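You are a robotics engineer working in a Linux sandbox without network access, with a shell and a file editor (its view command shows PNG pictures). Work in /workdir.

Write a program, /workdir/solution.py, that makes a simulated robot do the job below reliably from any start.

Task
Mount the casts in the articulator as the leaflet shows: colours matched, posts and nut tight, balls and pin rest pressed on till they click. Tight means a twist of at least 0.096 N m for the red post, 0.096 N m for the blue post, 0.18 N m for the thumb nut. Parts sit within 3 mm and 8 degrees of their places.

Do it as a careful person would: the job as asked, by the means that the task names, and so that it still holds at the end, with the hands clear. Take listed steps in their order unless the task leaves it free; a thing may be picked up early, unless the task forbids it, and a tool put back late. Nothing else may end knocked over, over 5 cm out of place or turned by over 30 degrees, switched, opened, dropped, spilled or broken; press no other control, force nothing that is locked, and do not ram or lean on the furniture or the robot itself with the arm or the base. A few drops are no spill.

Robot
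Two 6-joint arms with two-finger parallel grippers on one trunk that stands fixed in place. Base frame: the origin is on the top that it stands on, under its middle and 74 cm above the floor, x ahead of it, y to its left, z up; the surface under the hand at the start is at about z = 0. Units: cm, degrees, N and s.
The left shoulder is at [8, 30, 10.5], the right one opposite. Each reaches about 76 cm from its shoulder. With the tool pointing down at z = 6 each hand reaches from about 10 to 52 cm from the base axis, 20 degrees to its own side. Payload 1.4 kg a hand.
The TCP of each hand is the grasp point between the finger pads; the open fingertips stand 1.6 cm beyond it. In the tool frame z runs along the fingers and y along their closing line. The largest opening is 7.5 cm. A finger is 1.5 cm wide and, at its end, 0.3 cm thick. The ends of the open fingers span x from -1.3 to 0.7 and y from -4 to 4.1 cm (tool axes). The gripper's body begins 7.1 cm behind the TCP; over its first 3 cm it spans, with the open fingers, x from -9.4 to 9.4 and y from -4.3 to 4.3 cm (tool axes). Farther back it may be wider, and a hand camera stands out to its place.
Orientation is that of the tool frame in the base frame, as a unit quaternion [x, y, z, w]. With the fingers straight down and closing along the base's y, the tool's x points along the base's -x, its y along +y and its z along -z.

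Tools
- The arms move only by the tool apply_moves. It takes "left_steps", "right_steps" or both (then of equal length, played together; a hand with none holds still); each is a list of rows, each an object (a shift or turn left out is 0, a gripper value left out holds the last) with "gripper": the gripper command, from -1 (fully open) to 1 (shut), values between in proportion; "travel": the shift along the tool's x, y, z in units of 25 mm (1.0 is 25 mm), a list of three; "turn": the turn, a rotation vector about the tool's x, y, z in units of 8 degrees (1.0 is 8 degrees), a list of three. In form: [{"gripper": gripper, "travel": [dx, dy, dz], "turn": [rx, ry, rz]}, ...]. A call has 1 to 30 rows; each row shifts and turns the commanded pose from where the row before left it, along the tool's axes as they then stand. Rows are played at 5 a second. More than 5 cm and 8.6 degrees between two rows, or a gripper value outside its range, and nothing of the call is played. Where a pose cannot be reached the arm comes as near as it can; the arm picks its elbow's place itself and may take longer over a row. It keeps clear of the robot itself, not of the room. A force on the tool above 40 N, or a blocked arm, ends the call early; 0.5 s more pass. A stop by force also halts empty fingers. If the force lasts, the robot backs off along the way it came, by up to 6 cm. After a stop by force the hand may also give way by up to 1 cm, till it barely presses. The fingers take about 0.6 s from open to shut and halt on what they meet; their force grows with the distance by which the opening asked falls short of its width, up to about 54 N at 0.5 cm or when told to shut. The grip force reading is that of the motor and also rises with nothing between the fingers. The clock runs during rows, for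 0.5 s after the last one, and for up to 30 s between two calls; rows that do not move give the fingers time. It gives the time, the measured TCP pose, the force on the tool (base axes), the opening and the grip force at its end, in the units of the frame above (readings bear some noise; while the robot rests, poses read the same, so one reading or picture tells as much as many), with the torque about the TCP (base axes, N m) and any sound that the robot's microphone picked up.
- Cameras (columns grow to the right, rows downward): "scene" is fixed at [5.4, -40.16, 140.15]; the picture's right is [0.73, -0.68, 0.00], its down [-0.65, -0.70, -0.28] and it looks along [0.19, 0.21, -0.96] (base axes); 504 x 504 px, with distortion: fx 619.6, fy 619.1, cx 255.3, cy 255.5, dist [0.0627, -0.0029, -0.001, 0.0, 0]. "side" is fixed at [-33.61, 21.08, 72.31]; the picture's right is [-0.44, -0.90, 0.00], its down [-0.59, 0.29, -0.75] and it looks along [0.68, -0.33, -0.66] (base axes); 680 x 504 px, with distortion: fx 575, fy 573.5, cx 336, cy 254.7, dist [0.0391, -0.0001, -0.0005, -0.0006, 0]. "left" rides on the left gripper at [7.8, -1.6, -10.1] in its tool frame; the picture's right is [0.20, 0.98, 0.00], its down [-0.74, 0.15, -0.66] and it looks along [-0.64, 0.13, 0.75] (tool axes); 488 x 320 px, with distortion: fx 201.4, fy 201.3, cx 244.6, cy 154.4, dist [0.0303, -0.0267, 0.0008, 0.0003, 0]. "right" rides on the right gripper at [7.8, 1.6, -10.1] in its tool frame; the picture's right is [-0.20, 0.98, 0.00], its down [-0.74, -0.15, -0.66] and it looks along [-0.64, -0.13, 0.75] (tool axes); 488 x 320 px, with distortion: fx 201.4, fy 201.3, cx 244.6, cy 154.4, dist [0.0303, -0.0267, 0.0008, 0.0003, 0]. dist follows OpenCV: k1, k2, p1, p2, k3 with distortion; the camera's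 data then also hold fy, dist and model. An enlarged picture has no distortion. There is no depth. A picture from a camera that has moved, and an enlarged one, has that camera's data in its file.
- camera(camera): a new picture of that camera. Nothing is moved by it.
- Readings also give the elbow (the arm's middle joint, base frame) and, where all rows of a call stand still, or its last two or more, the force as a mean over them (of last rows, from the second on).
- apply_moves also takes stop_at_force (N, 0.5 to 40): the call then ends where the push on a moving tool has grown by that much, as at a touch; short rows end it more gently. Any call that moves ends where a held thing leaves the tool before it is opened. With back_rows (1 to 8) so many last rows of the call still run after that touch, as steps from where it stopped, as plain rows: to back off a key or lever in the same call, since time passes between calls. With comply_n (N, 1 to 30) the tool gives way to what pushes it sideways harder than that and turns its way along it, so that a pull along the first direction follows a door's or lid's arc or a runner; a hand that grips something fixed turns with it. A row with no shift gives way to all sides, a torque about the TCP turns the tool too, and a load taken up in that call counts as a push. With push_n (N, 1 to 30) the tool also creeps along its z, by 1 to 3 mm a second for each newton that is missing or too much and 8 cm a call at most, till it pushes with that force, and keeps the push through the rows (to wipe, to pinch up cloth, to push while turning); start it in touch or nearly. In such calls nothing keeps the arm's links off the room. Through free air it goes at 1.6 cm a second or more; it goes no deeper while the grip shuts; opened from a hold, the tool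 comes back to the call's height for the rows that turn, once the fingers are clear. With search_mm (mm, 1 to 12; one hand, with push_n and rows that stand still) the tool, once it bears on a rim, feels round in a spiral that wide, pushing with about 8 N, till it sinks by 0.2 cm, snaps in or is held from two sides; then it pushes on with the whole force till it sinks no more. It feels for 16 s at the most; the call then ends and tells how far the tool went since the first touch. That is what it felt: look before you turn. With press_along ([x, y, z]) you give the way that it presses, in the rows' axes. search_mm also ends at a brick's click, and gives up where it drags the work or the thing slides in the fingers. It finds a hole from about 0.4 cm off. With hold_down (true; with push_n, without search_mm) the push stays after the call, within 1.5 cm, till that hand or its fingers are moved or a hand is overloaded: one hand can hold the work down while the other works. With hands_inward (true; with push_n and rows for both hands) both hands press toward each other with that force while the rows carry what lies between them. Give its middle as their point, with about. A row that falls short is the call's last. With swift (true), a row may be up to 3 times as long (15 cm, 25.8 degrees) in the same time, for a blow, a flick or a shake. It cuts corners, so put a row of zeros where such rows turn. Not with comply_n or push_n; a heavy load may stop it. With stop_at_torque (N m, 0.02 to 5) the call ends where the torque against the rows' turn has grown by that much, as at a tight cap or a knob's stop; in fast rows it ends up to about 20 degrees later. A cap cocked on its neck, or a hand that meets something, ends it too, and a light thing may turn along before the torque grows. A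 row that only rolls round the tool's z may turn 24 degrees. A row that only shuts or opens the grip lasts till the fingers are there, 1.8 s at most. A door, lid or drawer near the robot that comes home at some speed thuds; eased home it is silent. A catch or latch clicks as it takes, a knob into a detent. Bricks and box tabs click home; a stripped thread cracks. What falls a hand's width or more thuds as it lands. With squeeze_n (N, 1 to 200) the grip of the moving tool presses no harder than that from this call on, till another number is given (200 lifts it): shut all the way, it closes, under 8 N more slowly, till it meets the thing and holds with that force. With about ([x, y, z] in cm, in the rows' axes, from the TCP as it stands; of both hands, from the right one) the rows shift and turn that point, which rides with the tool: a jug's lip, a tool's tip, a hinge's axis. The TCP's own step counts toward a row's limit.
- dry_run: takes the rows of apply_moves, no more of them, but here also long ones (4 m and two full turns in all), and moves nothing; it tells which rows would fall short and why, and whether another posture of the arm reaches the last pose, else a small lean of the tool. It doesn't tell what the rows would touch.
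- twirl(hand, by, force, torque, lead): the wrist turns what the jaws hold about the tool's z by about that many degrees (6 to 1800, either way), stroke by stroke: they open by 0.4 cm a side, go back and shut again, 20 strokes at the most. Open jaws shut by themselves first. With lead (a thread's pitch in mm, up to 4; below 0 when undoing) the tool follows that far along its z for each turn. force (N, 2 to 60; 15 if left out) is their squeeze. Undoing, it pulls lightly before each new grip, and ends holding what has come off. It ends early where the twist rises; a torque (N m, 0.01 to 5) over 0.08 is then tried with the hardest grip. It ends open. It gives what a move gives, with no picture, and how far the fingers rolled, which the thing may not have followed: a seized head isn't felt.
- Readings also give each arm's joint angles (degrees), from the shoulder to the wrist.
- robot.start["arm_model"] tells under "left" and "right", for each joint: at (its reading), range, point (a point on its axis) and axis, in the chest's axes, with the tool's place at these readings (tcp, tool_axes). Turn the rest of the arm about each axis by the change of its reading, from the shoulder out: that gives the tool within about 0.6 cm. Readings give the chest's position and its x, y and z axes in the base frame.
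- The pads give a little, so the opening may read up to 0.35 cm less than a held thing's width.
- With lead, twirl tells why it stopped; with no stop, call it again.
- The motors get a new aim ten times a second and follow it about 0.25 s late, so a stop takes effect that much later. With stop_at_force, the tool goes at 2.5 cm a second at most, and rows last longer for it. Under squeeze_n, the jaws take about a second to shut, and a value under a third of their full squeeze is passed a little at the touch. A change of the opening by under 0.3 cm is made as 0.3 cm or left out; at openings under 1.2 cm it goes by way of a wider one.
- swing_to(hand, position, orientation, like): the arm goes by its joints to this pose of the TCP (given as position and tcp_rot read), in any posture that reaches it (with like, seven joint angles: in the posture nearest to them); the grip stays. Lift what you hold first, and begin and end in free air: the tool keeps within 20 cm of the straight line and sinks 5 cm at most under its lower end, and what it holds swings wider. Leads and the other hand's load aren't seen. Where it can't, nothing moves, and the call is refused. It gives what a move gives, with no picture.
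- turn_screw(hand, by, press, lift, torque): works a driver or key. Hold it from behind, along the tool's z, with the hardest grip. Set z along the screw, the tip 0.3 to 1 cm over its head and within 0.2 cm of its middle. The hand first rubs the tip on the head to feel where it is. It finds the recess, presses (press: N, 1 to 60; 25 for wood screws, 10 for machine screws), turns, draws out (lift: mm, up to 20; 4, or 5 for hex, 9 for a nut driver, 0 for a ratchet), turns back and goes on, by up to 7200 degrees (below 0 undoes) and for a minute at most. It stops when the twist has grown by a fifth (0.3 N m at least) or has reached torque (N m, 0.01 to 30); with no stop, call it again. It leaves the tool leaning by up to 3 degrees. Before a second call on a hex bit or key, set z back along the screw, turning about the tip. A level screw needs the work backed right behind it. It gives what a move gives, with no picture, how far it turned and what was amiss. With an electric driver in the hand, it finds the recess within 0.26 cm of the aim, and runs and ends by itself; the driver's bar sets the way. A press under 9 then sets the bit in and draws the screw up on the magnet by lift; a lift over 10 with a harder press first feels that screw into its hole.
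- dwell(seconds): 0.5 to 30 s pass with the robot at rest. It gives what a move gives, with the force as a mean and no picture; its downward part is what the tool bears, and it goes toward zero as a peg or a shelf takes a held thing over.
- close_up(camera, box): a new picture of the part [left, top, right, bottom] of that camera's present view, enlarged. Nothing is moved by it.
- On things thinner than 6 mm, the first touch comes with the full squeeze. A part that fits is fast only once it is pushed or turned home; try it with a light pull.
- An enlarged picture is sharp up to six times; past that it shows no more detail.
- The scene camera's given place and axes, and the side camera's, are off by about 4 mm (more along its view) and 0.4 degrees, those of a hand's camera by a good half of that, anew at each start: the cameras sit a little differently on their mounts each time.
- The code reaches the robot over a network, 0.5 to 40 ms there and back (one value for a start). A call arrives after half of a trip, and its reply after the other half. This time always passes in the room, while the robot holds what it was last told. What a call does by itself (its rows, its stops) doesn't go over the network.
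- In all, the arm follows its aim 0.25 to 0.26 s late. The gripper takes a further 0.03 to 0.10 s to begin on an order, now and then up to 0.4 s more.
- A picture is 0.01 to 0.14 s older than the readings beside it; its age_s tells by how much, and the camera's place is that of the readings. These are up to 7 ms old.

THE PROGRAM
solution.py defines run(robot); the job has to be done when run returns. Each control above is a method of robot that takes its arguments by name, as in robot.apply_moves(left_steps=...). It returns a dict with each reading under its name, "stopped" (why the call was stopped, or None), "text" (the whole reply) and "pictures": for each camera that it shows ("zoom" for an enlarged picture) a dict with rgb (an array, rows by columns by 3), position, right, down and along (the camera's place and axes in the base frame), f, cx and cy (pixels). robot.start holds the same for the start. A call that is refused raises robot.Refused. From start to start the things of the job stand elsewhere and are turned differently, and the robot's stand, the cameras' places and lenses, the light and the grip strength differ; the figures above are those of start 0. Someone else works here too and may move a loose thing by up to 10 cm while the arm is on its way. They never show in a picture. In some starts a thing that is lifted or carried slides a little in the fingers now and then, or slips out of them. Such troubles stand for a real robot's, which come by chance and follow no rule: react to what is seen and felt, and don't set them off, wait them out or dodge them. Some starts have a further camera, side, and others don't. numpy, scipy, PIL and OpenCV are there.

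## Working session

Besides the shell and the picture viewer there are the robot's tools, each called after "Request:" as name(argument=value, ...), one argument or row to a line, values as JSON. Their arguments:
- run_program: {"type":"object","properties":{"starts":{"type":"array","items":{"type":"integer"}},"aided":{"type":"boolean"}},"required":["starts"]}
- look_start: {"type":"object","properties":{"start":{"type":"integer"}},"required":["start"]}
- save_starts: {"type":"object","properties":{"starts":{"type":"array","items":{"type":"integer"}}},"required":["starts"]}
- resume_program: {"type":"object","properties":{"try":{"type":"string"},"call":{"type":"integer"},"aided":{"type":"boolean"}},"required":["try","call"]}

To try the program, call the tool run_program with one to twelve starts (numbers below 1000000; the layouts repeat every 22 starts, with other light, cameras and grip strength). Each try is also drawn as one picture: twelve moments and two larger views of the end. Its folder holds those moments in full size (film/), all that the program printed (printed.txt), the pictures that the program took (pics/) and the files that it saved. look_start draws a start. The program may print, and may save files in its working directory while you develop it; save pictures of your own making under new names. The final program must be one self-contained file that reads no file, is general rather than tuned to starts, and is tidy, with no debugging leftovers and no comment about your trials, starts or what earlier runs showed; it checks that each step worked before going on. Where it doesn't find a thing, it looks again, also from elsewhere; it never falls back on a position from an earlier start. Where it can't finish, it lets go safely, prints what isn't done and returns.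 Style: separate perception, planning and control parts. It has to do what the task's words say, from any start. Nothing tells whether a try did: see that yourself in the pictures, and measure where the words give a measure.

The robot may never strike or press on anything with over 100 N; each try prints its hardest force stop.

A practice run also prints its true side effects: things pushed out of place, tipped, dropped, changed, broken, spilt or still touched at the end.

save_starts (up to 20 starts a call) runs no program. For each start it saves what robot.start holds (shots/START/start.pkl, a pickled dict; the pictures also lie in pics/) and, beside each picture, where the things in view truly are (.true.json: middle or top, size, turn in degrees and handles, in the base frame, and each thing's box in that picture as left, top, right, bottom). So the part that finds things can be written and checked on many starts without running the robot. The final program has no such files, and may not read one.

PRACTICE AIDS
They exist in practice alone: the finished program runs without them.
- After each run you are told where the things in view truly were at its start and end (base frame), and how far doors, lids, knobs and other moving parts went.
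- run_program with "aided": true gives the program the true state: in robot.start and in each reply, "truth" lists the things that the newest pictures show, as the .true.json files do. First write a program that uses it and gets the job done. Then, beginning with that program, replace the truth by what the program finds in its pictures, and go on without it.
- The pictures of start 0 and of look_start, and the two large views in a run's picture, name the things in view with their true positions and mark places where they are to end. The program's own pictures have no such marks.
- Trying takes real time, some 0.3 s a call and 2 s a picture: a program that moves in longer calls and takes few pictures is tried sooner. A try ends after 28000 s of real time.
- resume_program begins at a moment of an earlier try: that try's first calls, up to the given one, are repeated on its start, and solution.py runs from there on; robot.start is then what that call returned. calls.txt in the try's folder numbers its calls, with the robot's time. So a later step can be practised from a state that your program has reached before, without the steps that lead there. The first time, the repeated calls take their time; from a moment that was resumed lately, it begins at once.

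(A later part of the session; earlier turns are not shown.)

```bash
cd /workdir && cat src/c_weyes.py src/c_xfinder.py
```

```text
# ======================================================================================
# Perception: looking at known things
# ======================================================================================

SIDES = ("left", "right")
SURE_MATCH = 0.58
SURPRISING = 20
MAST = Blob(np.array([(0, 0, z, 5.5 if z < 12 else 2.6) for z in range(2, 80, 3)], float))


def reading_pose(reading, side):
    return pose(reading[f"{side}_position"], Rotation.from_quat(reading[f"{side}_tcp_rot"]).as_matrix())


class Eyes:
    """Takes enlarged pictures, fits the things in them and hands the result to the belief."""

    def __init__(self, robot, belief):
        self.robot, self.belief = robot, belief
        self.lenses = {name: Picture(robot.start["pictures"][name]) for name in SIDES + ("scene",)}
        self.openings = {side: robot.start[f"{side}_grip_width"] for side in SIDES}
        self.viewpoints, self.random = {}, np.random.default_rng(0)
        belief.put("scene camera", None, self.lenses["scene"].read_pose, spread((0.35, 0.35, 0.6), 0.35))
        for side in SIDES:
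            mount = inverse(reading_pose(robot.start, side)) @ self.lenses[side].read_pose
            belief.put(f"{side} camera", side, mount, spread((0.22, 0.22, 0.3), 0.3))

    def picture(self, camera, points, margin):
        """An enlarged picture around points of the room, with a margin in cm."""
        lens = self.lenses[camera]
        seen = carry(inverse(self.belief.pose(f"{camera} camera")), points)
        pixels = lens.project(seen).clip(0, lens.size)
        reach = (pixels.max(0) - pixels.min(0)) / 2 + margin * lens.focal / max(np.median(seen[:, 2]), 5)
        half = lens.size / 2 * np.clip((2 * reach / lens.size).max(), 1 / 6, 0.995)
        middle = np.clip((pixels.max(0) + pixels.min(0)) / 2, half + 0.1, lens.size - half - 0.1)
        reply = self.robot.close_up(camera=camera, box=np.r_[middle - half, middle + half].tolist())
        return Picture(reply["pictures"]["zoom"])

    def whole_picture(self, camera):
        reply = self.robot.close_up(camera=camera, box=[0, 0, *self.lenses[camera].size.tolist()])
        return Picture(reply["pictures"]["zoom"])

    def look(self, camera, names, focus=None):
        """Look at the named things, or at points of them; returns how well each one matched."""
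        if focus is None:
            focus = np.vstack([carry(self.belief.pose(n), SHAPES[n].corners) for n in names])
        doubt = np.sqrt(self.belief.expect(names, f"{camera} camera")[1].diagonal().reshape(-1, 6)[:, :3].sum(1).max())
        return self.study(self.picture(camera, focus, 0.7 + 2.5 * doubt), camera, names)

    def arms_in(self, camera):
        """What hides things from a camera: the arms' shapes, with their poses in its frame."""
        back = inverse(self.belief.pose(f"{camera} camera"))
        shapes = [(hand_shape(self.openings[side]), back @ self.belief.pose(side)) for side in SIDES]
        shapes.append((MAST, back))
        for side, hand in self.belief.hands.items():
            if side != camera:
                balls = arm_balls(hand, side, hand.joints, self.openings[side])
                shapes.append((Blob(balls[(balls[:, 3] > 1.4) | (balls[:, 3] == 0.9)] + (0, 0, 0, 0.3)), back))
        return shapes

    def study(self, picture, camera, names):
        fits = self.fit(picture, camera, names)
        self.absorb(camera, fits, names[0])
        return fits

    def fit(self, picture, camera, names, once=False):
        """Fit the named things, and the other parts in view, to a picture."""
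        belief, frame = self.belief, f"{camera} camera"
        back = inverse(belief.pose(frame))
        in_view = {n: back @ belief.pose(n) for n in belief.known(SHAPES)}
        in_view = {n: T for n, T in in_view.items() if n in names or shows(picture, SHAPES[n], T)}
        fitted = [n for n in in_view if n in names or n not in SCENERY]
        fitted = sorted(fitted, key=lambda n: (n not in names, -SHAPES[n].radius))[:max(len(names), 7)]
        others = self.arms_in(camera) + [(SHAPES[n], T) for n, T in in_view.items() if n not in fitted]
        shapes, (poses, covariance) = [SHAPES[n] for n in fitted], belief.expect(fitted, frame)
        covariance = covariance + block_diag(*map(leeway, shapes, poses))
        named = [k for k, n in enumerate(fitted) if n in names]
        groups = [[k for k, n in enumerate(fitted) if belief.root(n) != camera]] + [[k] for k in named]
        best = None
        for widen, scatter in [(1, 0)] if once else self._searches(covariance):
            doubt = widen ** 2 * covariance
            start = scatter * self.random.multivariate_normal(np.zeros(len(doubt)), doubt, check_valid="ignore", method="eigh")
            fits = fit_shapes(picture, shapes, poses, doubt, others, groups, start)
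            score = sum(f.length * (f.match - 0.3) for f in fits) / (1 + 0.04 * widen)
            if best is None or score > best[0]:
                best = score, fits
            if all(best[1][k].match > SURE_MATCH or best[1][k].length < 12 * (k > 0) for k in named):
                break
        return dict(zip(fitted, best[1]))

    @staticmethod
    def _searches(covariance):
        """For each search in turn: how much wider than the doubt it is, and how far off it sets out."""
        turn = np.sqrt(covariance.diagonal().reshape(-1, 6)[:, 3:].sum(1).max())
        count = 10 if turn > 4.5 * DEG else 3 if turn > 3 * DEG else 0
        return [(1, 0), (3, 0)] + [(1, 0.8)] * count

    def absorb(self, camera, fits, subject):
        """Hand fits to the belief. Like views err alike, so each thing has an image that is a little off it.

        A surprising fit counts only for the subject of the look and for things that plainly match.
        """
        belief, frame, findings = self.belief, f"{camera} camera", {}
        fits = {name: fit for name, fit in fits.items() if fit.good}
        for name, fit in fits.items():
            image, eye = f"{name} as {camera} sees it", inverse(fit.pose)[:3, 3]
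            if image not in belief.frames:
                belief.put(image, name, np.eye(4), np.zeros((6, 6)))
            change = norm(eye - self.viewpoints.get(image, -1e3 * eye)) / norm(eye - SHAPES[name].centre)
            self.viewpoints[image] = eye
            offness = np.linalg.inv(fit.information / 4 + np.linalg.inv(leeway(SHAPES[name], fit.pose)))
            belief.fade(image, 0.97 * np.exp(-change / 0.6), offness)
            findings[name] = image, frame, fit.pose, fit.information, fit.gradient
        for name, fit in fits.items():
            plain = fit.match > SURE_MATCH and (name == subject or belief.frames[name].parent is None and fit.length > 8)
            for size in 0.05 * 1.6 ** np.arange(8):
                if belief.surprise(*findings[name]) < SURPRISING:
                    break
                if not plain:
                    del findings[name]
                    break
                if belief.frames[name].parent is None:
                    belief.stir(name, size, 4 * size)
                else:
                    belief.loosen(name, spread(size, 8 * size))
                if camera in SIDES and belief.frames[name].parent is None:
                    belief.shake(camera, size)
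        if findings:
            belief.absorb(list(findings.values()))


def leeway(shape, T):
    """How far off a shape at the pose T in a camera's frame may seem to be; most of all in its distance."""
    sight = inverse(T)[:3, 3] - shape.centre
    covariance = spread(0.06, 0.07 / shape.radius / DEG)
    covariance[:3, :3] += np.outer(sight, sight) * (0.06 / shape.radius) ** 2
    about_centre = adjoint(pose(shape.centre))
    return about_centre @ covariance @ about_centre.T


def shows(picture, shape, T):
    corners = carry(T, shape.corners[::3])
    return (picture.inside(picture.project(corners)) & (corners[:, 2] > 3)).mean() > 0.15


# ======================================================================================
# Perception: finding things on the table
# ======================================================================================

# Logarithms of red over green, of blue over green and of brightness, each against the table's: means, deviations.
COLOURS = {
    "table": ((0, 0, 0), (0.05, 0.06, 0.25)),
    "white": ((-0.2, 0.2, 0.65), (0.06, 0.07, 0.25)),
    "paper": ((-0.2, 0.2, 0.45), (0.06, 0.07, 0.35)),
    "grey": ((-0.2, 0.22, 0.25), (0.06, 0.07, 0.3)),
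    "black": ((-0.2, 0.22, -0.7), (0.08, 0.09, 0.35)),
    "slate": ((-0.4, 0.35, 0.2), (0.1, 0.1, 0.3)),
    "red": ((0.9, 0.2, -0.2), (0.3, 0.15, 0.35)),
    "pink": ((0.8, 0.3, 0.0), (0.25, 0.15, 0.35)),
    "orange": ((0.45, -0.7, 0.0), (0.15, 0.25, 0.3)),
    "yellow": ((-0.1, -0.35, 0.3), (0.07, 0.15, 0.3)),
    "green": ((-1.0, -0.25, -0.2), (0.25, 0.15, 0.35)),
    "blue": ((-0.8, 0.75, -0.1), (0.25, 0.2, 0.35)),
}
WORKSPACE = np.array([(-12.0, -66.0), (92.0, 70.0)])
TABLE_MIDDLE = np.array([(8.0, -22.0), (44.0, 32.0)])
GLANCES = np.vstack([Z, unit(level(circle(0.55)[::5], 1))])


def shades(rgb):
    logs = np.log(rgb + 6)
    return np.stack([logs[..., 0] - logs[..., 1], logs[..., 2] - logs[..., 1], logs.mean(-1)], -1)


def commonest_shade(samples, start):
    """The middle of the crowd of shades whose hue is near that of start."""
    for width in (0.1, 0.06):
        start = np.average(samples, 0, np.exp(-(norm((samples - start)[:, :2]) / width) ** 2) + 1e-9)
    return start


@dataclass
class Probes:
    """Points in and around a thing that show the same colour from most directions above it."""
    points: np.ndarray
    colours: np.ndarray
    weights: np.ndarray
    size: float


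def make_probes(parts, blur):
    """Probes for shapes at poses (shape, pose) that stand together on the table, for a picture with this blur (cm)."""
    corners = np.vstack([carry(T, shape.corners) for shape, T in parts])
    size = norm(corners[:, :2]).max()
    random, border = np.random.default_rng(0), 0.9 + 0.1 * size
    inner = np.vstack([carry(T, random.dirichlet(np.full(len(s.corners), 2 / len(s.corners)), 150) @ s.corners)
                       for shape, T in parts for s in shape.solids]
                      + [carry(T, level(random.dirichlet(np.ones(len(m.outline)), 20) @ m.outline, m.z))
                         for shape, T in parts for m in shape.marks])
    edges = random.choice(np.vstack([carry(T, shape.points) for shape, T in parts]), 400)
    around = edges + level(circle(border), 0)[random.integers(ROUND, size=len(edges))]
    points, seen = np.vstack([inner, around]), []
    for glance, aside in zip(np.vstack([GLANCES] * 2), level(circle(blur + 0.02 * size), 0)[::2]):
        eye = 150 * glance
        ends = points + aside
        ends = eye + (ends - eye) * eye[2] / (eye[2] - ends[:, 2:])
        shares, colours = zip(*(shape.colours_seen(point(inverse(T), eye), carry(inverse(T), ends)) for shape, T in parts))
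        seen.append(np.where(np.isfinite(shares).any(0), np.array(colours)[np.argmin(shares, 0), np.arange(len(ends))], "table"))
    chosen, colours, weights = [], [], []
    for k, colour in enumerate(COLOURS):
        steady = (np.array(seen) == colour).mean(0)
        fine = np.flatnonzero(steady > 0.8)
        picks = spread_evenly(points[fine], 28 if colour == "table" else 16, 2 * blur + 0.04 * size)
        chosen += fine[picks].tolist()
        colours += [k] * len(picks)
        weights += [max(len(picks), 1) ** -0.6] * len(picks)
    return Probes(points[chosen], np.array(colours), np.array(weights) / sum(weights), size)


def spread_evenly(points, count, apart):
    """The indices of up to so many points that lie as far apart as can be."""
    picks, away = [], np.full(len(points), np.inf)
    while len(picks) < count and away.max(initial=0) > apart:
        picks.append(int(away.argmax()))
        away = np.minimum(away, norm(points - points[picks[-1]]))
    return picks


class View:
    """A picture as maps of how well each colour fits, with what is known to hide the table left blank."""
    BLANK = 0.4

    def __init__(self, picture, where, hiding, table=None):
        self.picture, self.back = picture, inverse(where)
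        self.blank = np.zeros(picture.rgb.shape[:2], np.uint8)
        for shape, T in hiding:
            self.hide(shape, T)
        shade = shades(cv2.GaussianBlur(picture.rgb, (0, 0), 0.6))
        if table is None:
            rows, columns, shown = self._pixels(level(grid_of(TABLE_MIDDLE, 1.0), 0))
            samples = shade[rows, columns][shown] if shown.sum() > 100 else shade[::3, ::3].reshape(-1, 3)
            self.table = commonest_shade(samples, np.median(samples, 0))
        else:
            self.table = commonest_shade(shade[::3, ::3].reshape(-1, 3), table)
        shade = (shade - self.table).astype(np.float32)
        likely = np.array([(1 + (((shade - np.float32(mean)) / np.float32(deviation)) ** 2).sum(-1) / 6) ** -4.5
                           for mean, deviation in COLOURS.values()])
        self.maps = likely / (0.8 * likely.max(0) + 0.2 * likely + 0.004)

    def hide(self, shape, T):
        """Blank out a shape at the pose T in the camera's frame."""
        if isinstance(shape, Blob):
            centres = carry(T, shape.balls[:, :3])
            for pixel, depth, radius in zip(self.picture.project(centres), centres[:, 2], shape.balls[:, 3]):
                if depth > 2 * radius:
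                    cv2.circle(self.blank, pixel.astype(int).tolist(), int(self.picture.focal * radius / depth), 1, -1)
            return
        for corners in (carry(T, solid.corners) for solid in shape.solids):
            if corners[:, 2].min() > 1:
                cv2.fillConvexPoly(self.blank, cv2.convexHull(self.picture.project(corners).astype(np.int32)), 1)

    def _pixels(self, points):
        seen = carry(self.back.astype(np.float32), points.astype(np.float32))
        pixels = self.picture.project(seen)
        columns, rows = np.moveaxis(np.round(pixels).clip(0, self.picture.size - 1).astype(int), -1, 0)
        return rows, columns, self.picture.inside(pixels, 0) & (seen[..., 2] > 2) & (self.blank[rows, columns] == 0)

    def fitness(self, points, colours):
        """How well these colours fit at points of the room."""
        rows, columns, shown = self._pixels(points)
        return np.where(shown, self.maps[colours, rows, columns], self.BLANK)

    def score(self, probes, spots, yaw):
        """How well a thing fits at each spot (x, y) with this yaw."""
        return self.fitness(level(spots, 0)[:, None] + probes.points @ rot(yaw * Z).T, probes.colours) @ probes.weights

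    def suspects(self, probes, spots, yaws):
        """How well a thing fits at the likelier of these spots: rows of score, x, y and yaw, the best first."""
        places, own = level(spots, 0)[:, None], np.flatnonzero(probes.colours > 0)
        core = own[np.argsort(norm(probes.points[own, :2]))[:4]]
        places = places[self.fitness(places + probes.points[core] * Z, probes.colours[core]).max(1) > self.BLANK - 0.02]
        if len(places) > 1500:
            places = places[(self.fitness(places + level(circle(probes.size + 2)[::4], 0), 0) > 0.6).sum(1) > 1]
        spots = places[:, 0, :2]
        rows = np.vstack([np.c_[self.score(probes, spots, yaw), spots, np.full(len(spots), yaw)] for yaw in yaws])
        return rows[np.argsort(-rows[:, 0])[:20000]]


def grid_of(bounds, step):
    return np.stack(np.meshgrid(*(np.arange(low, high, step) for low, high in np.transpose(bounds))), -1).reshape(-1, 2)


def distinct(rows, count, apart, turned_by=np.inf):
    """The first few rows (score, x, y, yaw) that differ by a distance or a turn."""
    out = []
    while len(rows) and len(out) < count:
        out.append(rows[0])
        rows = rows[(norm(rows[:, 1:3] - rows[0, 1:3]) > apart) | (np.abs(wrap(rows[:, 3] - rows[0, 3])) > turned_by)]
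    return out


class Finder:
    """Searches whole pictures for things by their colours, and makes sure of each by its edges in a closer view."""

    def __init__(self, belief, eyes):
        self.belief, self.eyes = belief, eyes
        for name in SHAPES:
            belief.lose(name)
        for name, T in IN_BOARD.items():
            belief.put(name, "board", T, spread((0.1, 0.1, 0.05), (0.7, 0.7, 0)))

    def family(self, name):
        """A thing and what rides on it."""
        return [name] + [n for n in SHAPES if self.belief.frames[n].parent == name]

    def probes(self, name, stance, blur):
        return make_probes([(SHAPES[n], stance @ self.belief.relative(n, name)[0]) for n in self.family(name)], blur)

    def view(self, picture, camera, sought=(), table=None):
        where = self.belief.pose(f"{camera} camera")
        known = [(SHAPES[n], inverse(where) @ self.belief.pose(n)) for n in self.belief.known(SHAPES) if n not in sought]
        return View(picture, where, self.eyes.arms_in(camera) + known, table)

    def search(self, camera, names):
        """Look for lost things in all that a camera sees; returns those that stay lost."""
        overview = self.view(self.eyes.whole_picture(camera), camera)
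        lost = []
        for name in sorted(names, key=lambda n: -SHAPES[n].radius):
            suspects = []
            for stance in stances(name):
                probes = self.probes(name, stance, 0.2)
                rows = overview.suspects(probes, grid_of(WORKSPACE, 0.35 + 0.06 * probes.size), yaws_for(probes.size, 1.0))
                suspects += [(row, stance) for row in distinct(rows, 3, probes.size) if row[0] > 0.5]
            suspects.sort(key=lambda suspect: -suspect[0][0])
            if any(self.confirm(camera, name, stance, row, overview.table) for row, stance in suspects[:4]):
                for n in self.family(name):
                    overview.hide(SHAPES[n], overview.back @ self.belief.pose(n))
            else:
                self.belief.lose(name)
                lost.append(name)
        return lost

    def suppose(self, name, stance, row):
        """Believe a thing to rest about where a row (score, x, y, yaw) says."""
        self.belief.put(name, None, flat_pose(*row[1:]) @ stance, spread(0.01, 0.1))
        self.belief.stir(name, 0.7, 4 * (name not in ROUND_PARTS or lies(stance)))

    def confirm(self, camera, name, stance, row, table):
        """Take a closer look at a suspect; where it is the thing, the belief learns its place."""
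        family, probes = self.family(name), self.probes(name, stance, 0.06)
        self.suppose(name, stance, row)
        corners = np.vstack([carry(self.belief.pose(n), SHAPES[n].corners) for n in family])
        picture = self.eyes.picture(camera, corners, 3.0)
        reach = 1 + 0.1 * probes.size
        spots = grid_of([row[1:3] - reach, row[1:3] + reach], reach / 8)
        rows = self.view(picture, camera, family, table).suspects(probes, spots, yaws_for(probes.size, 0.4))
        round_ = name in ROUND_PARTS and not lies(stance)
        tried = []
        for row in distinct(rows, 1 if round_ else 5, np.inf, 25 * DEG):
            if row[0] > max(rows[0, 0] - 0.15, 0.6):
                self.suppose(name, stance, row)
                fits = self.eyes.fit(picture, camera, family, once=True)
                match = np.average([fits[n].match for n in family], weights=[fits[n].length + 1e-6 for n in family])
                tried.append((match + row[0], match, row, fits))
        if not tried:
            return False
        _, match, row, fits = max(tried, key=lambda t: t[0])
        if match < 0.5:
            return False
        self.suppose(name, stance, row)
        self.eyes.absorb(camera, fits, name)
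        return True

    def gone(self, names):
        """Those of the things that the scene camera should see in their places, but doesn't."""
        picture, missing = self.eyes.whole_picture("scene"), []
        view = self.view(picture, "scene", [n for name in names for n in self.family(name)])
        for name in names:
            T = self.belief.pose(name)
            probes = self.probes(name, shifted(T, -point(T, SHAPES[name].centre) * (1, 1, 0)), 0.2)
            spots = point(T, SHAPES[name].centre)[:2] + grid_of([(-0.4, -0.4), (0.5, 0.5)], 0.4)
            own = probes.colours > 0
            rows, columns, shown = view._pixels(level(spots, 0)[:, None] + probes.points[own])
            fitness = view.maps[probes.colours[own], rows, columns]
            if shown.mean() > 0.5 and ((fitness * shown).sum(1) / (shown.sum(1) + 1e-6)).max() < 0.5:
                missing.append(name)
        return missing


def yaws_for(size, step):
    """Yaws between which the far end of a thing of this size moves by about a step."""
    return np.linspace(0, 2 * np.pi, int(np.clip(2 * np.pi * size / step, 16, 90)), endpoint=False)
```

```bash
cd /workdir && cat src/d_kinematics.py src/e_room.py src/f_steps.py
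```

```text
# ======================================================================================
# Planning: the arms' kinematics and room
# ======================================================================================

JOINTS = [0, 1, 3, 4, 5, 6]
DOWN = np.diag([-1.0, 1.0, -1.0])
FULL_OPENING = 7.5


def angle_about(axis, a, b):
    """The turn about an axis that takes direction a towards direction b."""
    return np.arctan2(np.cross(a, b) @ axis, (a * b).sum(-1) - (a @ axis) * (b @ axis))


class Chain:
    """One arm as the robot describes it: six turning joints, the middle three parallel."""

    def __init__(self, model, chest):
        self.rest = np.array(model["at"])[JOINTS] * DEG
        self.limits = np.array(model["range"])[JOINTS] * DEG
        self.points = np.array(model["point"])[JOINTS] + chest
        self.axes = unit(np.array(model["axis"])[JOINTS])
        self.tool = pose(np.array(model["tcp"]) + chest, rot(rotvec(np.array(model["tool_axes"]).T)))
        self.wrist = self.points[5] + self.axes[5] * ((self.points[4] - self.points[5]) @ self.axes[5])
        self.foot = self.points[0] * (1, 1, 0)
        self.weights = {1: (12.4, self.points[1:3].mean(0)), 2: (8.5, self.points[2:4].mean(0)), 3: (4.6, self.points[4]),
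                        4: (3.5, self.wrist), 5: (7.0, point(self.tool, (-3.5, 0, -9)))}

    def links(self, q):
        """How each link has moved from the rest posture: six poses for each posture."""
        out, T = [], np.eye(4)
        for j in range(6):
            R = rot((q[..., j, None] - self.rest[j]) * self.axes[j])
            T = T @ pose(self.points[j] - R @ self.points[j], R)
            out.append(T)
        return out

    def forward(self, q):
        return self.links(q)[5] @ self.tool

    def rates(self, q, at=(0, 0, 0)):
        """How fast a point of the tool shifts and turns (base axes) with each joint."""
        links = self.links(q)
        place = point(links[5] @ self.tool, at)
        axes = [L[..., :3, :3] @ a for L, a in zip(links, self.axes)]
        return np.stack([np.concatenate([np.cross(a, place - point(L, p)), a], -1)
                         for L, a, p in zip(links, axes, self.points)], -1)

    def torques(self, q):
        """About what torque (N m) the links' weights put on each joint."""
        links, moment, total, out = self.links(q), 0.0, 0.0, np.zeros(q.shape)
        for j in range(5, 0, -1):
            weight, centre = self.weights[j]
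            moment, total = moment + weight * point(links[j], centre), total + weight
            lever, axis = moment - total * point(links[j], self.points[j]), links[j][..., :3, :3] @ self.axes[j]
            out[..., j] = (lever[..., 0] * axis[..., 1] - lever[..., 1] * axis[..., 0]) / 100
        return out

    def slack(self, q):
        return np.minimum(q - self.limits[:, 0], self.limits[:, 1] - q).min(-1)

    def within(self, q, margin=0.3 * DEG):
        return np.clip(q, self.limits[:, 0] + margin, self.limits[:, 1] - margin)

    def solve(self, T):
        """Joint angles (elbow up) for tool poses, and how far they stay inside their range."""
        single = T.ndim == 2
        G = T.reshape(-1, 4, 4) @ inverse(self.tool)
        (a1, a2, a3, a4, a5, a6), (p1, p2, p3, p4) = self.axes, self.points[:4]
        ahead = np.cross(a2, Z)
        wrist = point(G, self.wrist) - p1
        side = np.arcsin(np.clip((self.wrist - p1) @ a2 / (norm(wrist[:, :2]) + 1e-9), -1, 1))
        t1 = angle_about(a1, ahead, wrist) - side * a1[2]
        back = rot(-t1[:, None] * a1)
        R = back @ G[:, :3, :3]
        roll_axis = R @ a6
        lean = np.cross(a5, a6) @ a2
        t5 = np.sign(lean) * (np.arcsin(np.clip(roll_axis @ a2, -1, 1)) - np.arcsin(a6 @ a2))
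        R5 = rot(t5[:, None] * a5)
        pitch = angle_about(a2, R5 @ a6, roll_axis)
        R4 = rot(pitch[:, None] * a2)
        t6 = angle_about(a6, a5, np.swapaxes(R4 @ R5, 1, 2) @ R @ a5)
        reach = (back @ wrist[..., None])[..., 0] + p1 - R4 @ (self.wrist - p4) - p2
        upper, fore = (v - np.multiply.outer(v @ a2, a2) for v in (p3 - p2, p4 - p3))
        span = norm(reach - np.outer(reach @ a2, a2))
        cosine = (span ** 2 - upper @ upper - fore @ fore) / (2 * norm(upper) * norm(fore))
        bend = np.arccos(np.clip(cosine, -1, 1)) - angle_about(a2, upper, fore)
        t2 = angle_about(a2, upper + rot(bend[:, None] * a2) @ fore, reach)
        turns = np.stack([t1, t2, bend * (a3 @ a2), (pitch - t2 - bend) * (a4 @ a2), t5, t6], -1)
        q = wrap(turns + self.rest)
        slack = np.where(np.abs(cosine) < 1, self.slack(q), -np.abs(cosine))
        return (q[0], slack[0]) if single else (q, slack)
def _finger_balls():
    """Balls (x, y outward from the pad, z, radius) that fill one finger, in tool axes."""
    balls = []
    for z, left, thick in ((1.45, -1.0, 0.3), (1.0, -1.4, 0.42), (0.5, -1.85, 0.56), (0.0, -2.3, 0.7),
                           (-0.7, -3.0, 0.95), (-1.5, -3.9, 1.25), (-2.4, -5.2, 1.7), (-3.4, -7.0, 2.2),
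                           (-4.7, -9.4, 2.4)):
        r = thick / 2
        count = int(min(5, np.ceil((0.55 - left) / (2.2 * r)) + 1))
        balls += [(x, r, z, r) for x in np.linspace(left + r, 0.55 - r, count)]
    return np.array(balls)


FINGER_BALLS = _finger_balls()


def hand_balls(opening, camera_side):
    """Balls (x, y, z, radius) that fill the hand with its camera, in tool axes."""
    fingers = [(FINGER_BALLS + (0, opening / 2, 0, 0)) * (1, side, 1, 1) for side in (1, -1)]
    body = [(x, y, -6.7, 1.5) for x in (-8.0, -5.6, -3.2, -0.7) for y in (-3.0, -1.0, 1.0, 3.0)]
    body += [(-4.56, 0, z, 3.4) for z in (-10.0, -13.0, -16.0)] + [(-8.0, 0, -9.7, 2.2)]
    body += [(x, camera_side * (x + 2) / 6.5, -11.7, 0.9) for x in (0.0, 2.0, 4.0, 6.0)]
    body += [(8.6, camera_side * 1.75, -11.0, 1.9)]
    return np.vstack(fingers + [body])


@functools.cache
def link_balls(chain):
    """Balls that fill the arm's links at the rest posture: (link, balls) pairs."""
    _, shoulder, elbow, pitch, yaw, _ = chain.points
    upward = unit(np.cross(pitch - elbow, chain.axes[1]))
    knee = elbow + 4.5 * upward + 4 * unit(pitch - elbow)

    def row(a, b, count, radius):
        return np.c_[np.linspace(a, b, count), np.full(count, radius)]

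    return [(1, row(shoulder + 0.3 * (elbow - shoulder), elbow, 5, 4.6)),
            (2, row(knee, pitch, 7, 4.3)),
            (3, row((pitch + yaw) / 2, yaw, 2, 4.3)),
            (4, row(chain.wrist, chain.wrist, 1, 3.8))]


def placed_balls(T, balls):
    centres = carry(T, balls[..., :3])
    return np.concatenate([centres, np.broadcast_to(balls[..., 3:], centres.shape[:-1] + (1,))], -1)


def arm_balls(hand, side, joints, opening, load=None):
    """Balls that fill an arm, its hand and its load (balls in tool axes), for one or many postures."""
    links = hand.footing @ np.array(hand.chain.links(joints + hand.joint_errors(hand.joints)))
    tool = links[5] @ hand.chain.tool
    balls = [placed_balls(links[k], b) for k, b in link_balls(hand.chain)]
    balls.append(placed_balls(tool, hand_balls(opening, 1 if side == "right" else -1)))
    return np.concatenate(balls + ([] if load is None else [placed_balls(tool, load)]), -2)


class Room:
    """The table top and upright boxes with rounded corners that an arm has to keep clear of."""

    def __init__(self, boxes):
        poses, self.halves, self.rounding = (np.array(column, np.float32) for column in zip(*boxes))
        self.frames, self.centres = inverse(poses).astype(np.float32), poses[:, :3, 3]
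        self.sizes = norm(self.halves)

    def clearance(self, balls, table=0.0):
        """The least free space, up to 5 cm, around each set of balls (n x m x 4)."""
        centres, radii = balls[..., :3].astype(np.float32), balls[..., 3].astype(np.float32)
        least = np.minimum((centres[..., 2] - radii).min(-1) + table, 5.0)
        low, high = (centres - radii[..., None]).min(1), (centres + radii[..., None]).max(1)
        away = norm(np.maximum(np.maximum(low[:, None] - self.centres, self.centres - high[:, None]), 0))
        for k, near in enumerate((away - self.sizes < 5.0).T):
            if not near.any():
                continue
            over = np.abs(centres[near] @ self.frames[k, :3, :3].T + self.frames[k, :3, 3]) - self.halves[k]
            dx, dy = over[..., 0] + self.rounding[k], over[..., 1] + self.rounding[k]
            flat = np.hypot(np.maximum(dx, 0), np.maximum(dy, 0)) + np.minimum(np.maximum(dx, dy), 0)
            flat -= self.rounding[k]
            tall = over[..., 2]
            distance = np.hypot(np.maximum(flat, 0), np.maximum(tall, 0)) + np.minimum(np.maximum(flat, tall), 0)
            least[near] = np.minimum(least[near], (distance - radii[near]).min(-1))
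        return least


JOINT_WEIGHTS = np.array([40.0, 40.0, 35.0, 25.0, 20.0, 14.0])


def joint_way(a, b, step=1.5):
    count = int(np.ceil(norm((b - a) * JOINT_WEIGHTS) / step)) + 1
    return np.linspace(a, b, max(count, 2))


def find_route(start, goal, clearance, draw, margin):
    """Postures that lead from start to goal and keep a margin, except close to their ends."""
    ends = np.array([start, goal])
    at_ends = np.minimum(clearance(ends) - 0.15, margin)

    def free(a, b):
        way = joint_way(a, b)
        away = norm((way[:, None] - ends) * JOINT_WEIGHTS)
        needed = np.minimum((at_ends + 0.1 * away).min(1), margin)
        return all((clearance(way[s]) >= needed[s]).all() for s in (np.s_[len(way) // 2 % 4::4], np.s_[:]))

    if free(start, goal):
        return [start, goal]
    random = np.random.default_rng(0)
    trees = [([start], [None]), ([goal], [None])]

    def grow(tree, aim, longest):
        nodes, parents = tree
        distances = norm((np.array(nodes) - aim) * JOINT_WEIGHTS)
        k = int(distances.argmin())
        new = nodes[k] + (aim - nodes[k]) * min(1, longest / (distances[k] + 1e-9))
        if not free(nodes[k], new):
            return None
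        nodes.append(new)
        parents.append(k)
        return new

    def branch(tree):
        k, out = len(tree[0]) - 1, []
        while k is not None:
            out.append(tree[0][k])
            k = tree[1][k]
        return out

    for turn, aim in enumerate(draw(random)):
        new = grow(trees[turn % 2], aim, random.uniform(6, 30))
        if new is not None and grow(trees[1 - turn % 2], new, np.inf) is not None:
            route = branch(trees[0])[::-1] + branch(trees[1])[1:]
            break
    else:
        return None
    for _ in range(2):
        dense = [route[0]] + [q for a, b in zip(route, route[1:]) for q in joint_way(a, b, 8)[1:]]
        route, k = [dense[0]], 0
        while k < len(dense) - 1:
            k = next((j for j in range(len(dense) - 1, k + 1, -1) if free(dense[k], dense[j])), k + 1)
            route.append(dense[k])
        route = route[::-1]
    return route
# ======================================================================================
# Planning: the leaflet's steps
# ======================================================================================


@dataclass
class Step:
    """How one part goes on. Heights are measured from its seat, which is given in the base's frame."""
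    name: str
    seat: tuple
    onto: tuple
    entry: float
    rest: float = 0.0
    falls: float = 0.25
    lift: float = 1.5
    squeeze: float = 20.0
    finish: str = ""


STEPS = [
    Step("red post", (-5.5, 5.8, 1.5), ("base",), 1.2, 0.42, lift=2.0, squeeze=25, finish="screw"),
    Step("blue post", (5.5, 5.8, 1.5), ("base",), 1.2, 0.42, lift=2.0, squeeze=25, finish="screw"),
    Step("beam", (0, 5.8, 8.3), ("base", "red post", "blue post"), 2.0, squeeze=30),
    Step("red ball", (-5.5, 5.8, 9.3), ("red post", "beam"), 1.0, 0.2, 0.55, squeeze=35, finish="press"),
    Step("blue ball", (5.5, 5.8, 9.3), ("blue post", "beam"), 1.0, 0.2, 0.55, squeeze=35, finish="press"),
    Step("green plate", (0, 0, 1.5), ("base",), 0.6),
    Step("pin rest", (0, -6.8, 1.5), ("base",), 0.7, 0.2, finish="press"),
    Step("lower cast", (0, 0, 2.5), ("green plate",), 0.6),
    Step("wax bite", (0, 0.55, 5.8), ("lower cast",), 0.5, squeeze=4),
    Step("upper cast", (0, 0, 6.4), ("wax bite", "lower cast"), 0.7),
    Step("orange plate", (0, 0, 10.15), ("upper cast",), 0.6),
    Step("upper arm", (0, 0, 10.85), ("orange plate", "red ball", "blue ball"), 2.1, squeeze=40),
    Step("incisal pin", (0, -6.8, 2.7), ("upper arm",), 9.6, lift=3.5, squeeze=30),
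    Step("thumb nut", (0, 0, 12.1), ("orange plate", "upper arm"), 1.1, 0.52, finish="screw"),
]
SEATS = {"base": np.eye(4)} | {step.name: pose(step.seat) for step in STEPS}
```

```bash
cd /workdir && cat src/f_planner.py
```

```text
# ======================================================================================
# Planning: grips and moves
# ======================================================================================

PAD = np.array([(x, 0, z) for z in np.arange(1.6, -1.6, -0.1) for x in np.arange(0.5, max(-1.5, -2.3 + 0.81 * z) - 0.01, -0.1)])


@dataclass
class Grip:
    """A pose of the tool in a part's frame, the part's width between the pads, and a penalty."""
    pose: np.ndarray
    width: float
    cost: float = 0.0
    spare: float = 1.3

    @property
    def opening(self):
        return min(self.width + self.spare, FULL_OPENING)


def grips_at(centre, heights, width, yaws=(0,), tilts=range(-50, 51, 10), cost=0.0):
    """Grips whose pads close on an upright line of a part, between two heights.

    At yaw 0 they close along the part's y. A tilt turns the tool about its closing line.
    """
    out = []
    for tilt in tilts:
        lean = DOWN @ rot(tilt * DEG * Y)
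        pad = PAD @ lean.T
        lift = heights[0] - pad[:, 2].min()
        ahead = -pad[pad[:, 2] + lift < heights[1] + 0.01, 0].mean() if tilt else 0.0
        out += [Grip(flat_pose(*centre, yaw * DEG) @ pose((ahead, 0, lift), lean), width, cost) for yaw in yaws]
    return out


def side_grips(heights, width):
    """Grips on a round part that lies on its side, with the fingertips just clear of the table."""
    out = []
    for tilt in (45, 50, 55, 60, 70, 80, 90, 100, 110, 120, 130, 135):
        for side in (1, -1):
            lean = DOWN @ rot(side * tilt * DEG * Y)
            pad = PAD @ lean.T
            ahead = -side * (width / 2 - 0.2 - (-side * pad[:, 0]).max())
            touching = pad[np.abs(pad[:, 0] + ahead) < 0.1, 2]
            lift = max(np.mean(heights) - touching.mean(), (heights[0] - pad[:, 2].min()) if tilt < 90 else -np.inf)
            out.append(Grip(pose((ahead, 0, lift), lean), width, 0.3))
    return out


def tip_presses(centre, radius):
    """Poses in which the nearly shut fingertips bear on a ball, or with radius 0 on a flat top."""
    out = []
    for tilt in range(-20, 21, 5):
        lean = DOWN @ rot(tilt * DEG * Y)
        tip = (-0.25 - 0.75 * np.sign(tilt) * (radius == 0), 0, 1.6 + 0.9 * radius)
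        out.append(Grip(pose(centre - lean @ tip, lean), 0.0, abs(tilt) / 10, 0.6))
    return out


def both_ways(*yaws):
    return [yaw + half for yaw in yaws for half in (0, 180)]


def cast_grips(heights):
    slanted = [g for s in (-1, 1) for g in grips_at((-0.51 * s, 0.14), heights, 6.5, both_ways(52 * s), cost=0.5)]
    return grips_at((0, 0), heights, 5.6, both_ways(0)) + grips_at((0, 1.4), heights, 6.65, both_ways(90), cost=0.5) + slanted


ANY_YAW = range(0, 360, 15)
GRIPS = {
    "red post": grips_at((0, 0), (4.2, 6.7), 1.8, tilts=range(-70, 71, 10)) + side_grips((4.2, 6.7), 1.8),
    "beam": grips_at((0, 0), (0.15, 1.0), 2.2),
    "red ball": grips_at((0, 0), (0.25, 1.3), 1.8) + side_grips((0.15, 1.3), 1.8),
    "green plate": grips_at((0, 0), (0.2, 1.0), 5.6, ANY_YAW),
    "pin rest": grips_at((0, 0), (0.25, 1.2), 3.0),
    "lower cast": cast_grips((0.9, 2.3)),
    "wax bite": grips_at((0, -0.2), (0.15, 1.0), 5.1, both_ways(0)) + grips_at((0, 0.9), (0.15, 1.0), 6.6, both_ways(90), cost=0.5),
    "upper cast": cast_grips((2.0, 3.7)),
    "upper arm": grips_at((0, 2.6), (0.45, 1.2), 2.4, both_ways(90)),
    "incisal pin": grips_at((0, 0), (10.0, 11.6), 1.4, tilts=range(-70, 71, 10)) + side_grips((10.0, 11.6), 1.4),
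    "thumb nut": grips_at((0, 0), (0.3, 1.6), 2.8),
}
GRIPS.update({"blue post": GRIPS["red post"], "blue ball": GRIPS["red ball"], "orange plate": GRIPS["green plate"]})


def alike(name, T):
    """The turns about its own z that leave a part at the pose T as it is; on its side, y ends level."""
    if name not in ROUND_PARTS:
        yaws = np.array([0, np.pi][:1 + (name == "beam")])
    elif lies(T):
        yaws = np.arctan2(T[2, 1], T[2, 0]) + np.array([0, np.pi])
    else:
        yaws = np.array(ANY_YAW) * DEG - yaw_of(T)
    return pose(rotation=rot(yaws[:, None] * Z))


def solid_box(solid):
    """The centre, half sizes and corner radius of a box around a solid."""
    halves = np.ptp(solid.corners, axis=0) / 2
    corners = np.abs(solid.corners - solid.centre)[:, :2]
    rounding = max(r for r in np.linspace(0, halves[:2].min(), 9)
                   if norm(np.maximum(corners - halves[:2] + r, 0)).max() < r + 0.06)
    return solid.centre, halves, rounding


def box_balls(centre, halves, rounding):
    radius = max(halves.min(), 0.6)
    inner = np.maximum(halves - radius, 0)
    places = np.array(list(itertools.product(*(np.linspace(-h, h, int(np.ceil(h / radius)) + 1) for h in inner))))
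    flat = np.maximum(np.abs(places[:, :2]) - halves[:2] + rounding, 0)
    excess = np.maximum(norm(flat) - max(rounding - radius, 0), 0) * (rounding > radius)
    places[:, :2] -= np.sign(places[:, :2]) * unit(flat) * excess[:, None]
    return np.c_[centre + places, np.full(len(places), radius)]


BOXES = {name: [solid_box(s) for s in shape.solids] for name, shape in SHAPES.items()}
BALLS = {name: np.vstack([box_balls(*box) for box in boxes]) for name, boxes in BOXES.items()}


def tucked(bearing):
    """The posture of an arm that is folded up over its foot."""
    return np.r_[bearing, np.array([-22, 106, 75, 90, 0]) * DEG]


class Planner:
    """Finds postures, routes and grips that keep clear of everything that is known."""

    def __init__(self, belief, eyes):
        self.belief, self.eyes, self.working = belief, eyes, None
        self.obstacles = [(pose((0, 0, 40)), (4, 4, 40), 4), (pose((0, 0, 5)), (6, 6, 6), 6)]
        self.parking = {side: tucked(np.clip(hand.joints[0], -50 * DEG, -15 * DEG)) for side, hand in belief.hands.items()}

    def held(self, side):
        return [n for n in SHAPES if self.belief.root(n) == side]

    def load(self, side):
        """Balls that fill what a hand holds, in tool axes."""
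        loads = [placed_balls(self.belief.frames[n].pose, BALLS[n]) for n in self.held(side)]
        return np.vstack(loads) if loads else None

    def room(self, side, moved=None, parked=False):
        """What one arm has to keep clear of, now or once the other is parked; moved gives other poses for some things."""
        poses = {n: self.belief.pose(n) for n in self.belief.known(SHAPES) if self.belief.root(n) is None}
        poses.update(moved or {})
        boxes = [(T @ pose(centre), halves, rounding) for n, T in poses.items() if T is not None
                 for centre, halves, rounding in BOXES[n]]
        for other, hand in self.belief.hands.items():
            boxes.append((pose(hand.chain.foot + (0, 0, 0.5)), (4.2, 10.5, 1.0), 0.5))
            if other != side:
                boxes.append((pose(hand.chain.foot + (0, 0, 7)), (6, 6, 8), 6))
                balls = arm_balls(hand, other, self.parking[other] if parked else hand.joints, FULL_OPENING)
                boxes += [(pose(b[:3]), (b[3] + 4,) * 3, b[3] + 4) for b in balls[balls[:, 3] > 0.75][::2]]
        return Room(boxes + self.obstacles)

    def clearance(self, side, room, joints, opening, load=None, table=0.0):
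        balls = arm_balls(self.belief.hands[side], side, joints, opening, load)
        own = Room([(pose(self.belief.hands[side].chain.foot + (0, 0, 6)), (5, 5, 8), 5)])
        return np.minimum(room.clearance(balls, table), own.clearance(balls[:, 12:], np.inf))

    def route(self, side, goal, opening):
        """Postures that lead the arm, with what it holds, to the posture goal."""
        hand, room, load = self.belief.hands[side], self.room(side), self.load(side)

        def draw(random):
            for reach in (0.15, 0.3, 0.5, 0.9, 1.3):
                low, high = np.minimum(hand.joints, goal) - reach, np.maximum(hand.joints, goal) + reach
                yield from hand.chain.within(random.uniform(low, high, (60, 6)), 3 * DEG)

        for margin in (2.5, 1.2):
            route = find_route(hand.joints, goal, lambda q: self.clearance(side, room, q, opening, load), draw, margin)
            if route is not None:
                return np.array(route)
        raise Trouble(f"the {side} arm finds no free way")

    def eased(self, side, T):
        """The posture for a pose, with the tool leaning outward as far as the wrist needs it."""
        hand = self.belief.hands[side]
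        axis = unit(np.cross(T[:3, 3] - hand.chain.foot, Z))
        joints, slack = hand.joints_for(np.array([turned(T, rot(a * DEG * axis), T[:3, 3]) for a in range(0, 50, 3)]))
        return joints[np.argmax(slack > 2 * DEG)] if slack.max() > 2 * DEG else None

    def tool_costs(self, side, tools, openings, room, lift):
        """How bad each pose of the tool is for a hand that comes to it from above; inf where it won't do."""
        hand = self.belief.hands[side]
        costs = np.full(len(tools), np.inf)
        use = np.flatnonzero(tools[:, 2, 2] < -0.2)
        if not len(use):
            return costs
        ways = [hand.joints_for(shifted(tools[use], height * Z)) for height in (0, lift)]
        slack = np.min([s for _, s in ways], 0)
        for opening in np.unique(openings[use][slack > 1.5 * DEG]):
            pick = np.flatnonzero((slack > 1.5 * DEG) & (openings[use] == opening))
            low, high = (q[pick] for q, _ in ways)
            free = self.clearance(side, room, low, opening, table=0.45)
            for share in (0.5, 1):
                still = free > 0.15
                if still.any():
                    free[still] = np.minimum(free[still], self.clearance(side, room, (low + share * (high - low))[still], opening))
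            costs[use[pick]] = np.where(free > 0.15, 0.5 / free.clip(0.1) + 6 * DEG / slack[pick], np.inf)
        return costs + np.arccos(-tools[:, 2, 2].clip(-1, 1)) / (40 * DEG)

    def grip_costs(self, side, name, grips, T, lift, among=None):
        """For each grip on a part at the pose T: how bad it is, and the best turn of it about the part."""
        turns = alike(name, T)
        among = np.arange(len(grips)) if among is None else np.flatnonzero(among)
        tools = T @ turns @ np.array([grips[k].pose for k in among])[:, None]
        openings = np.repeat([grips[k].opening for k in among], len(turns))
        costs = np.full((len(grips), len(turns)), np.inf)
        room = self.room(side, {name: T}, parked=True)
        costs[among] = self.tool_costs(side, tools.reshape(-1, 4, 4), openings, room, lift).reshape(len(among), -1)
        return costs.min(1) + [g.cost / 2 for g in grips], turns[costs.argmin(1)]

    def viewpoint(self, side, target, roll, distance=10):
        """A free posture from which a hand's camera sees a point, with the tool rolled by that much."""
        hand, room = self.belief.hands[side], self.room(side, parked=True)
        outward = np.arctan2(*(target - hand.chain.foot)[1::-1])
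        for farther, lean in itertools.product((0, 4, 8, 14, 20), (10, 20, 30, 0, 40, 50, -10)):
            R = rot(outward * Z) @ rot(-lean * DEG * Y) @ DOWN @ rot(roll * DEG * Z)
            joints, slack = hand.joints_for(pose(target - R @ (2, 0, distance + farther), R))
            if slack > 3 * DEG and self.clearance(side, room, joints[None], FULL_OPENING)[0] > 4:
                return joints
        return None

    def aside(self, side, joints, opening):
        """A free posture like this one, but with the camera swung round the tool for a second view."""
        hand = self.belief.hands[side]
        rolls = np.outer(np.array([55, 45, 35]) * DEG, [1, -1]).ravel() * np.sign(hand.joints[5] - joints[5] + 1e-6)
        postures = joints + np.outer(rolls, np.eye(6)[5])
        free = self.clearance(side, self.room(side), postures, opening, self.load(side))
        fine = (free > 1.2) & (hand.chain.slack(postures) > 1.5 * DEG)
        return postures[fine.argmax()] if fine.any() else None

    def approach(self, name, grips):
        """The hand and the grip that come best to just over a part, or None."""
        raised = [replace(g, pose=shifted(g.pose, 0.6 * Z)) for g in grips]
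        ways = {side: self.grip_costs(side, name, raised, self.belief.pose(name), 0.5) for side in SIDES}
        side = min(SIDES, key=lambda s: ways[s][0].min() + self.change_cost(s))
        costs, turns = ways[side]
        k = costs.argmin()
        return (side, replace(grips[k], pose=turns[k] @ grips[k].pose)) if np.isfinite(costs[k]) else None

    def change_cost(self, side):
        return 0.0 if side == self.working else 0.5

    def sweep(self, name, T, grips):
        """The hand, the grip and the angle of the longest clockwise stroke that turns a part at T."""
        yaws = -np.arange(0, 720, 6) * DEG
        turns = pose(rotation=rot(yaws[:, None] * Z))
        strokes = []
        for side, grip in itertools.product(SIDES, grips):
            room = self.room(side, {name: T}, parked=True)
            costs = self.tool_costs(side, T @ turns[:60] @ grip.pose, np.full(60, grip.opening), room, 0.6)
            fine = np.tile(costs < 4.5, 2)
            for first in np.flatnonzero(fine[:60] & ~np.roll(fine, 1)[:60]):
                count = np.argmin(fine[first:])
                worth = min(count, 34) * (1 - 0.12 * (costs[(first + np.arange(count)) % 60].mean() + self.change_cost(side)))
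                first, count = first + max(count - 34, 0) // 2, min(count, 34)
                strokes.append((worth, side, replace(grip, pose=turns[first] @ grip.pose), (count - 1) * 6 * DEG))
        return max(strokes, key=lambda s: s[0])[1:] if strokes else None

    def free_spots(self, name):
        """Places on the table (x, y) with room for a part and the hand."""
        spots = np.array([(x, y) for x in range(14, 52, 3) for y in range(-45, 46, 3)], float)
        size = SHAPES[name].radius
        balls = np.c_[spots, np.full(len(spots), 1.0), np.full(len(spots), size)][:, None]
        free = np.minimum(*(self.room(side, {name: None}, True).clearance(balls, np.inf) for side in SIDES))
        return spots[free > 2.5], free[free > 2.5]

    def transfer(self, name, goal, lift, drop):
        """The legs that take a part to its goal: one, or two with a rest on the table between them."""
        T, grips = self.belief.pose(name), GRIPS[name]
        takes = {side: self.grip_costs(side, name, grips, T, lift) for side in SIDES}
        gives = {side: self.grip_costs(side, name, grips, goal, drop) for side in SIDES}

        def leg(side, take, give, to):
            costs = take[0] + give[0]
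            k = costs.argmin()
            return Leg(side, replace(grips[k], pose=take[1][k] @ grips[k].pose), to @ give[1][k] @ inverse(take[1][k]), costs[k])

        plans = [[leg(side, takes[side], gives[side], goal)] for side in SIDES]

        def cost(plan):
            return sum(one.cost for one in plan) + RELAY_COST * (len(plan) - 1) + self.change_cost(plan[0].side)

        spots, free = self.free_spots(name)
        for first, second in sorted(itertools.product(SIDES, SIDES), key=lambda p: takes[p[0]][0].min() + gives[p[1]][0].min()):
            floor = takes[first][0].min() + gives[second][0].min() + RELAY_COST + 2
            awkward = sum(np.abs(norm(spots - self.belief.hands[side].chain.foot[:2]) - 34) for side in (first, second))
            order = np.argsort(awkward - 4 * free + 0.1 * norm(spots - goal[:2, 3]))
            for spot in spread_out(spots[order], 7, 5):
                if min(map(cost, plans)) <= floor + 1:
                    break
                for rest in resting_poses(name, T, spot):
                    put = self.grip_costs(first, name, grips, rest, 1.5, np.isfinite(takes[first][0]))
                    if np.isfinite(put[0].min()):
                        again = self.grip_costs(second, name, grips, rest, 1.5, np.isfinite(gives[second][0]))
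                        plans.append([leg(first, takes[first], put, rest), leg(second, again, gives[second], goal)])
        best = min(plans, key=cost)
        return best if np.isfinite(cost(best)) else None


RELAY_COST = 3.0


@dataclass
class Leg:
    """One carry: the hand, its grip, the pose to put the part in, and how awkward all that is."""
    side: str
    grip: Grip
    goal: np.ndarray
    cost: float


def spread_out(spots, apart, count):
    """The first few of the spots that lie this far apart."""
    out = []
    for spot in spots:
        if len(out) < count and all(norm(spot - other) >= apart for other in out):
            out.append(spot)
    return out


def resting_poses(name, T, spot):
    """The poses in which a part that is now at T may be left at a spot on the table."""
    yaws = np.arange(0, 360, 45) * DEG
    standing = [flat_pose(*spot, yaw) for yaw in yaws[:1 if name in ROUND_PARTS else 4 if name == "beam" else 8]]
    lying = [lying_pose(name, *spot, yaw) for yaw in yaws]
    return lying if name == "incisal pin" else standing + lying * bool(lies(T) and name in ROUND_PARTS)
```

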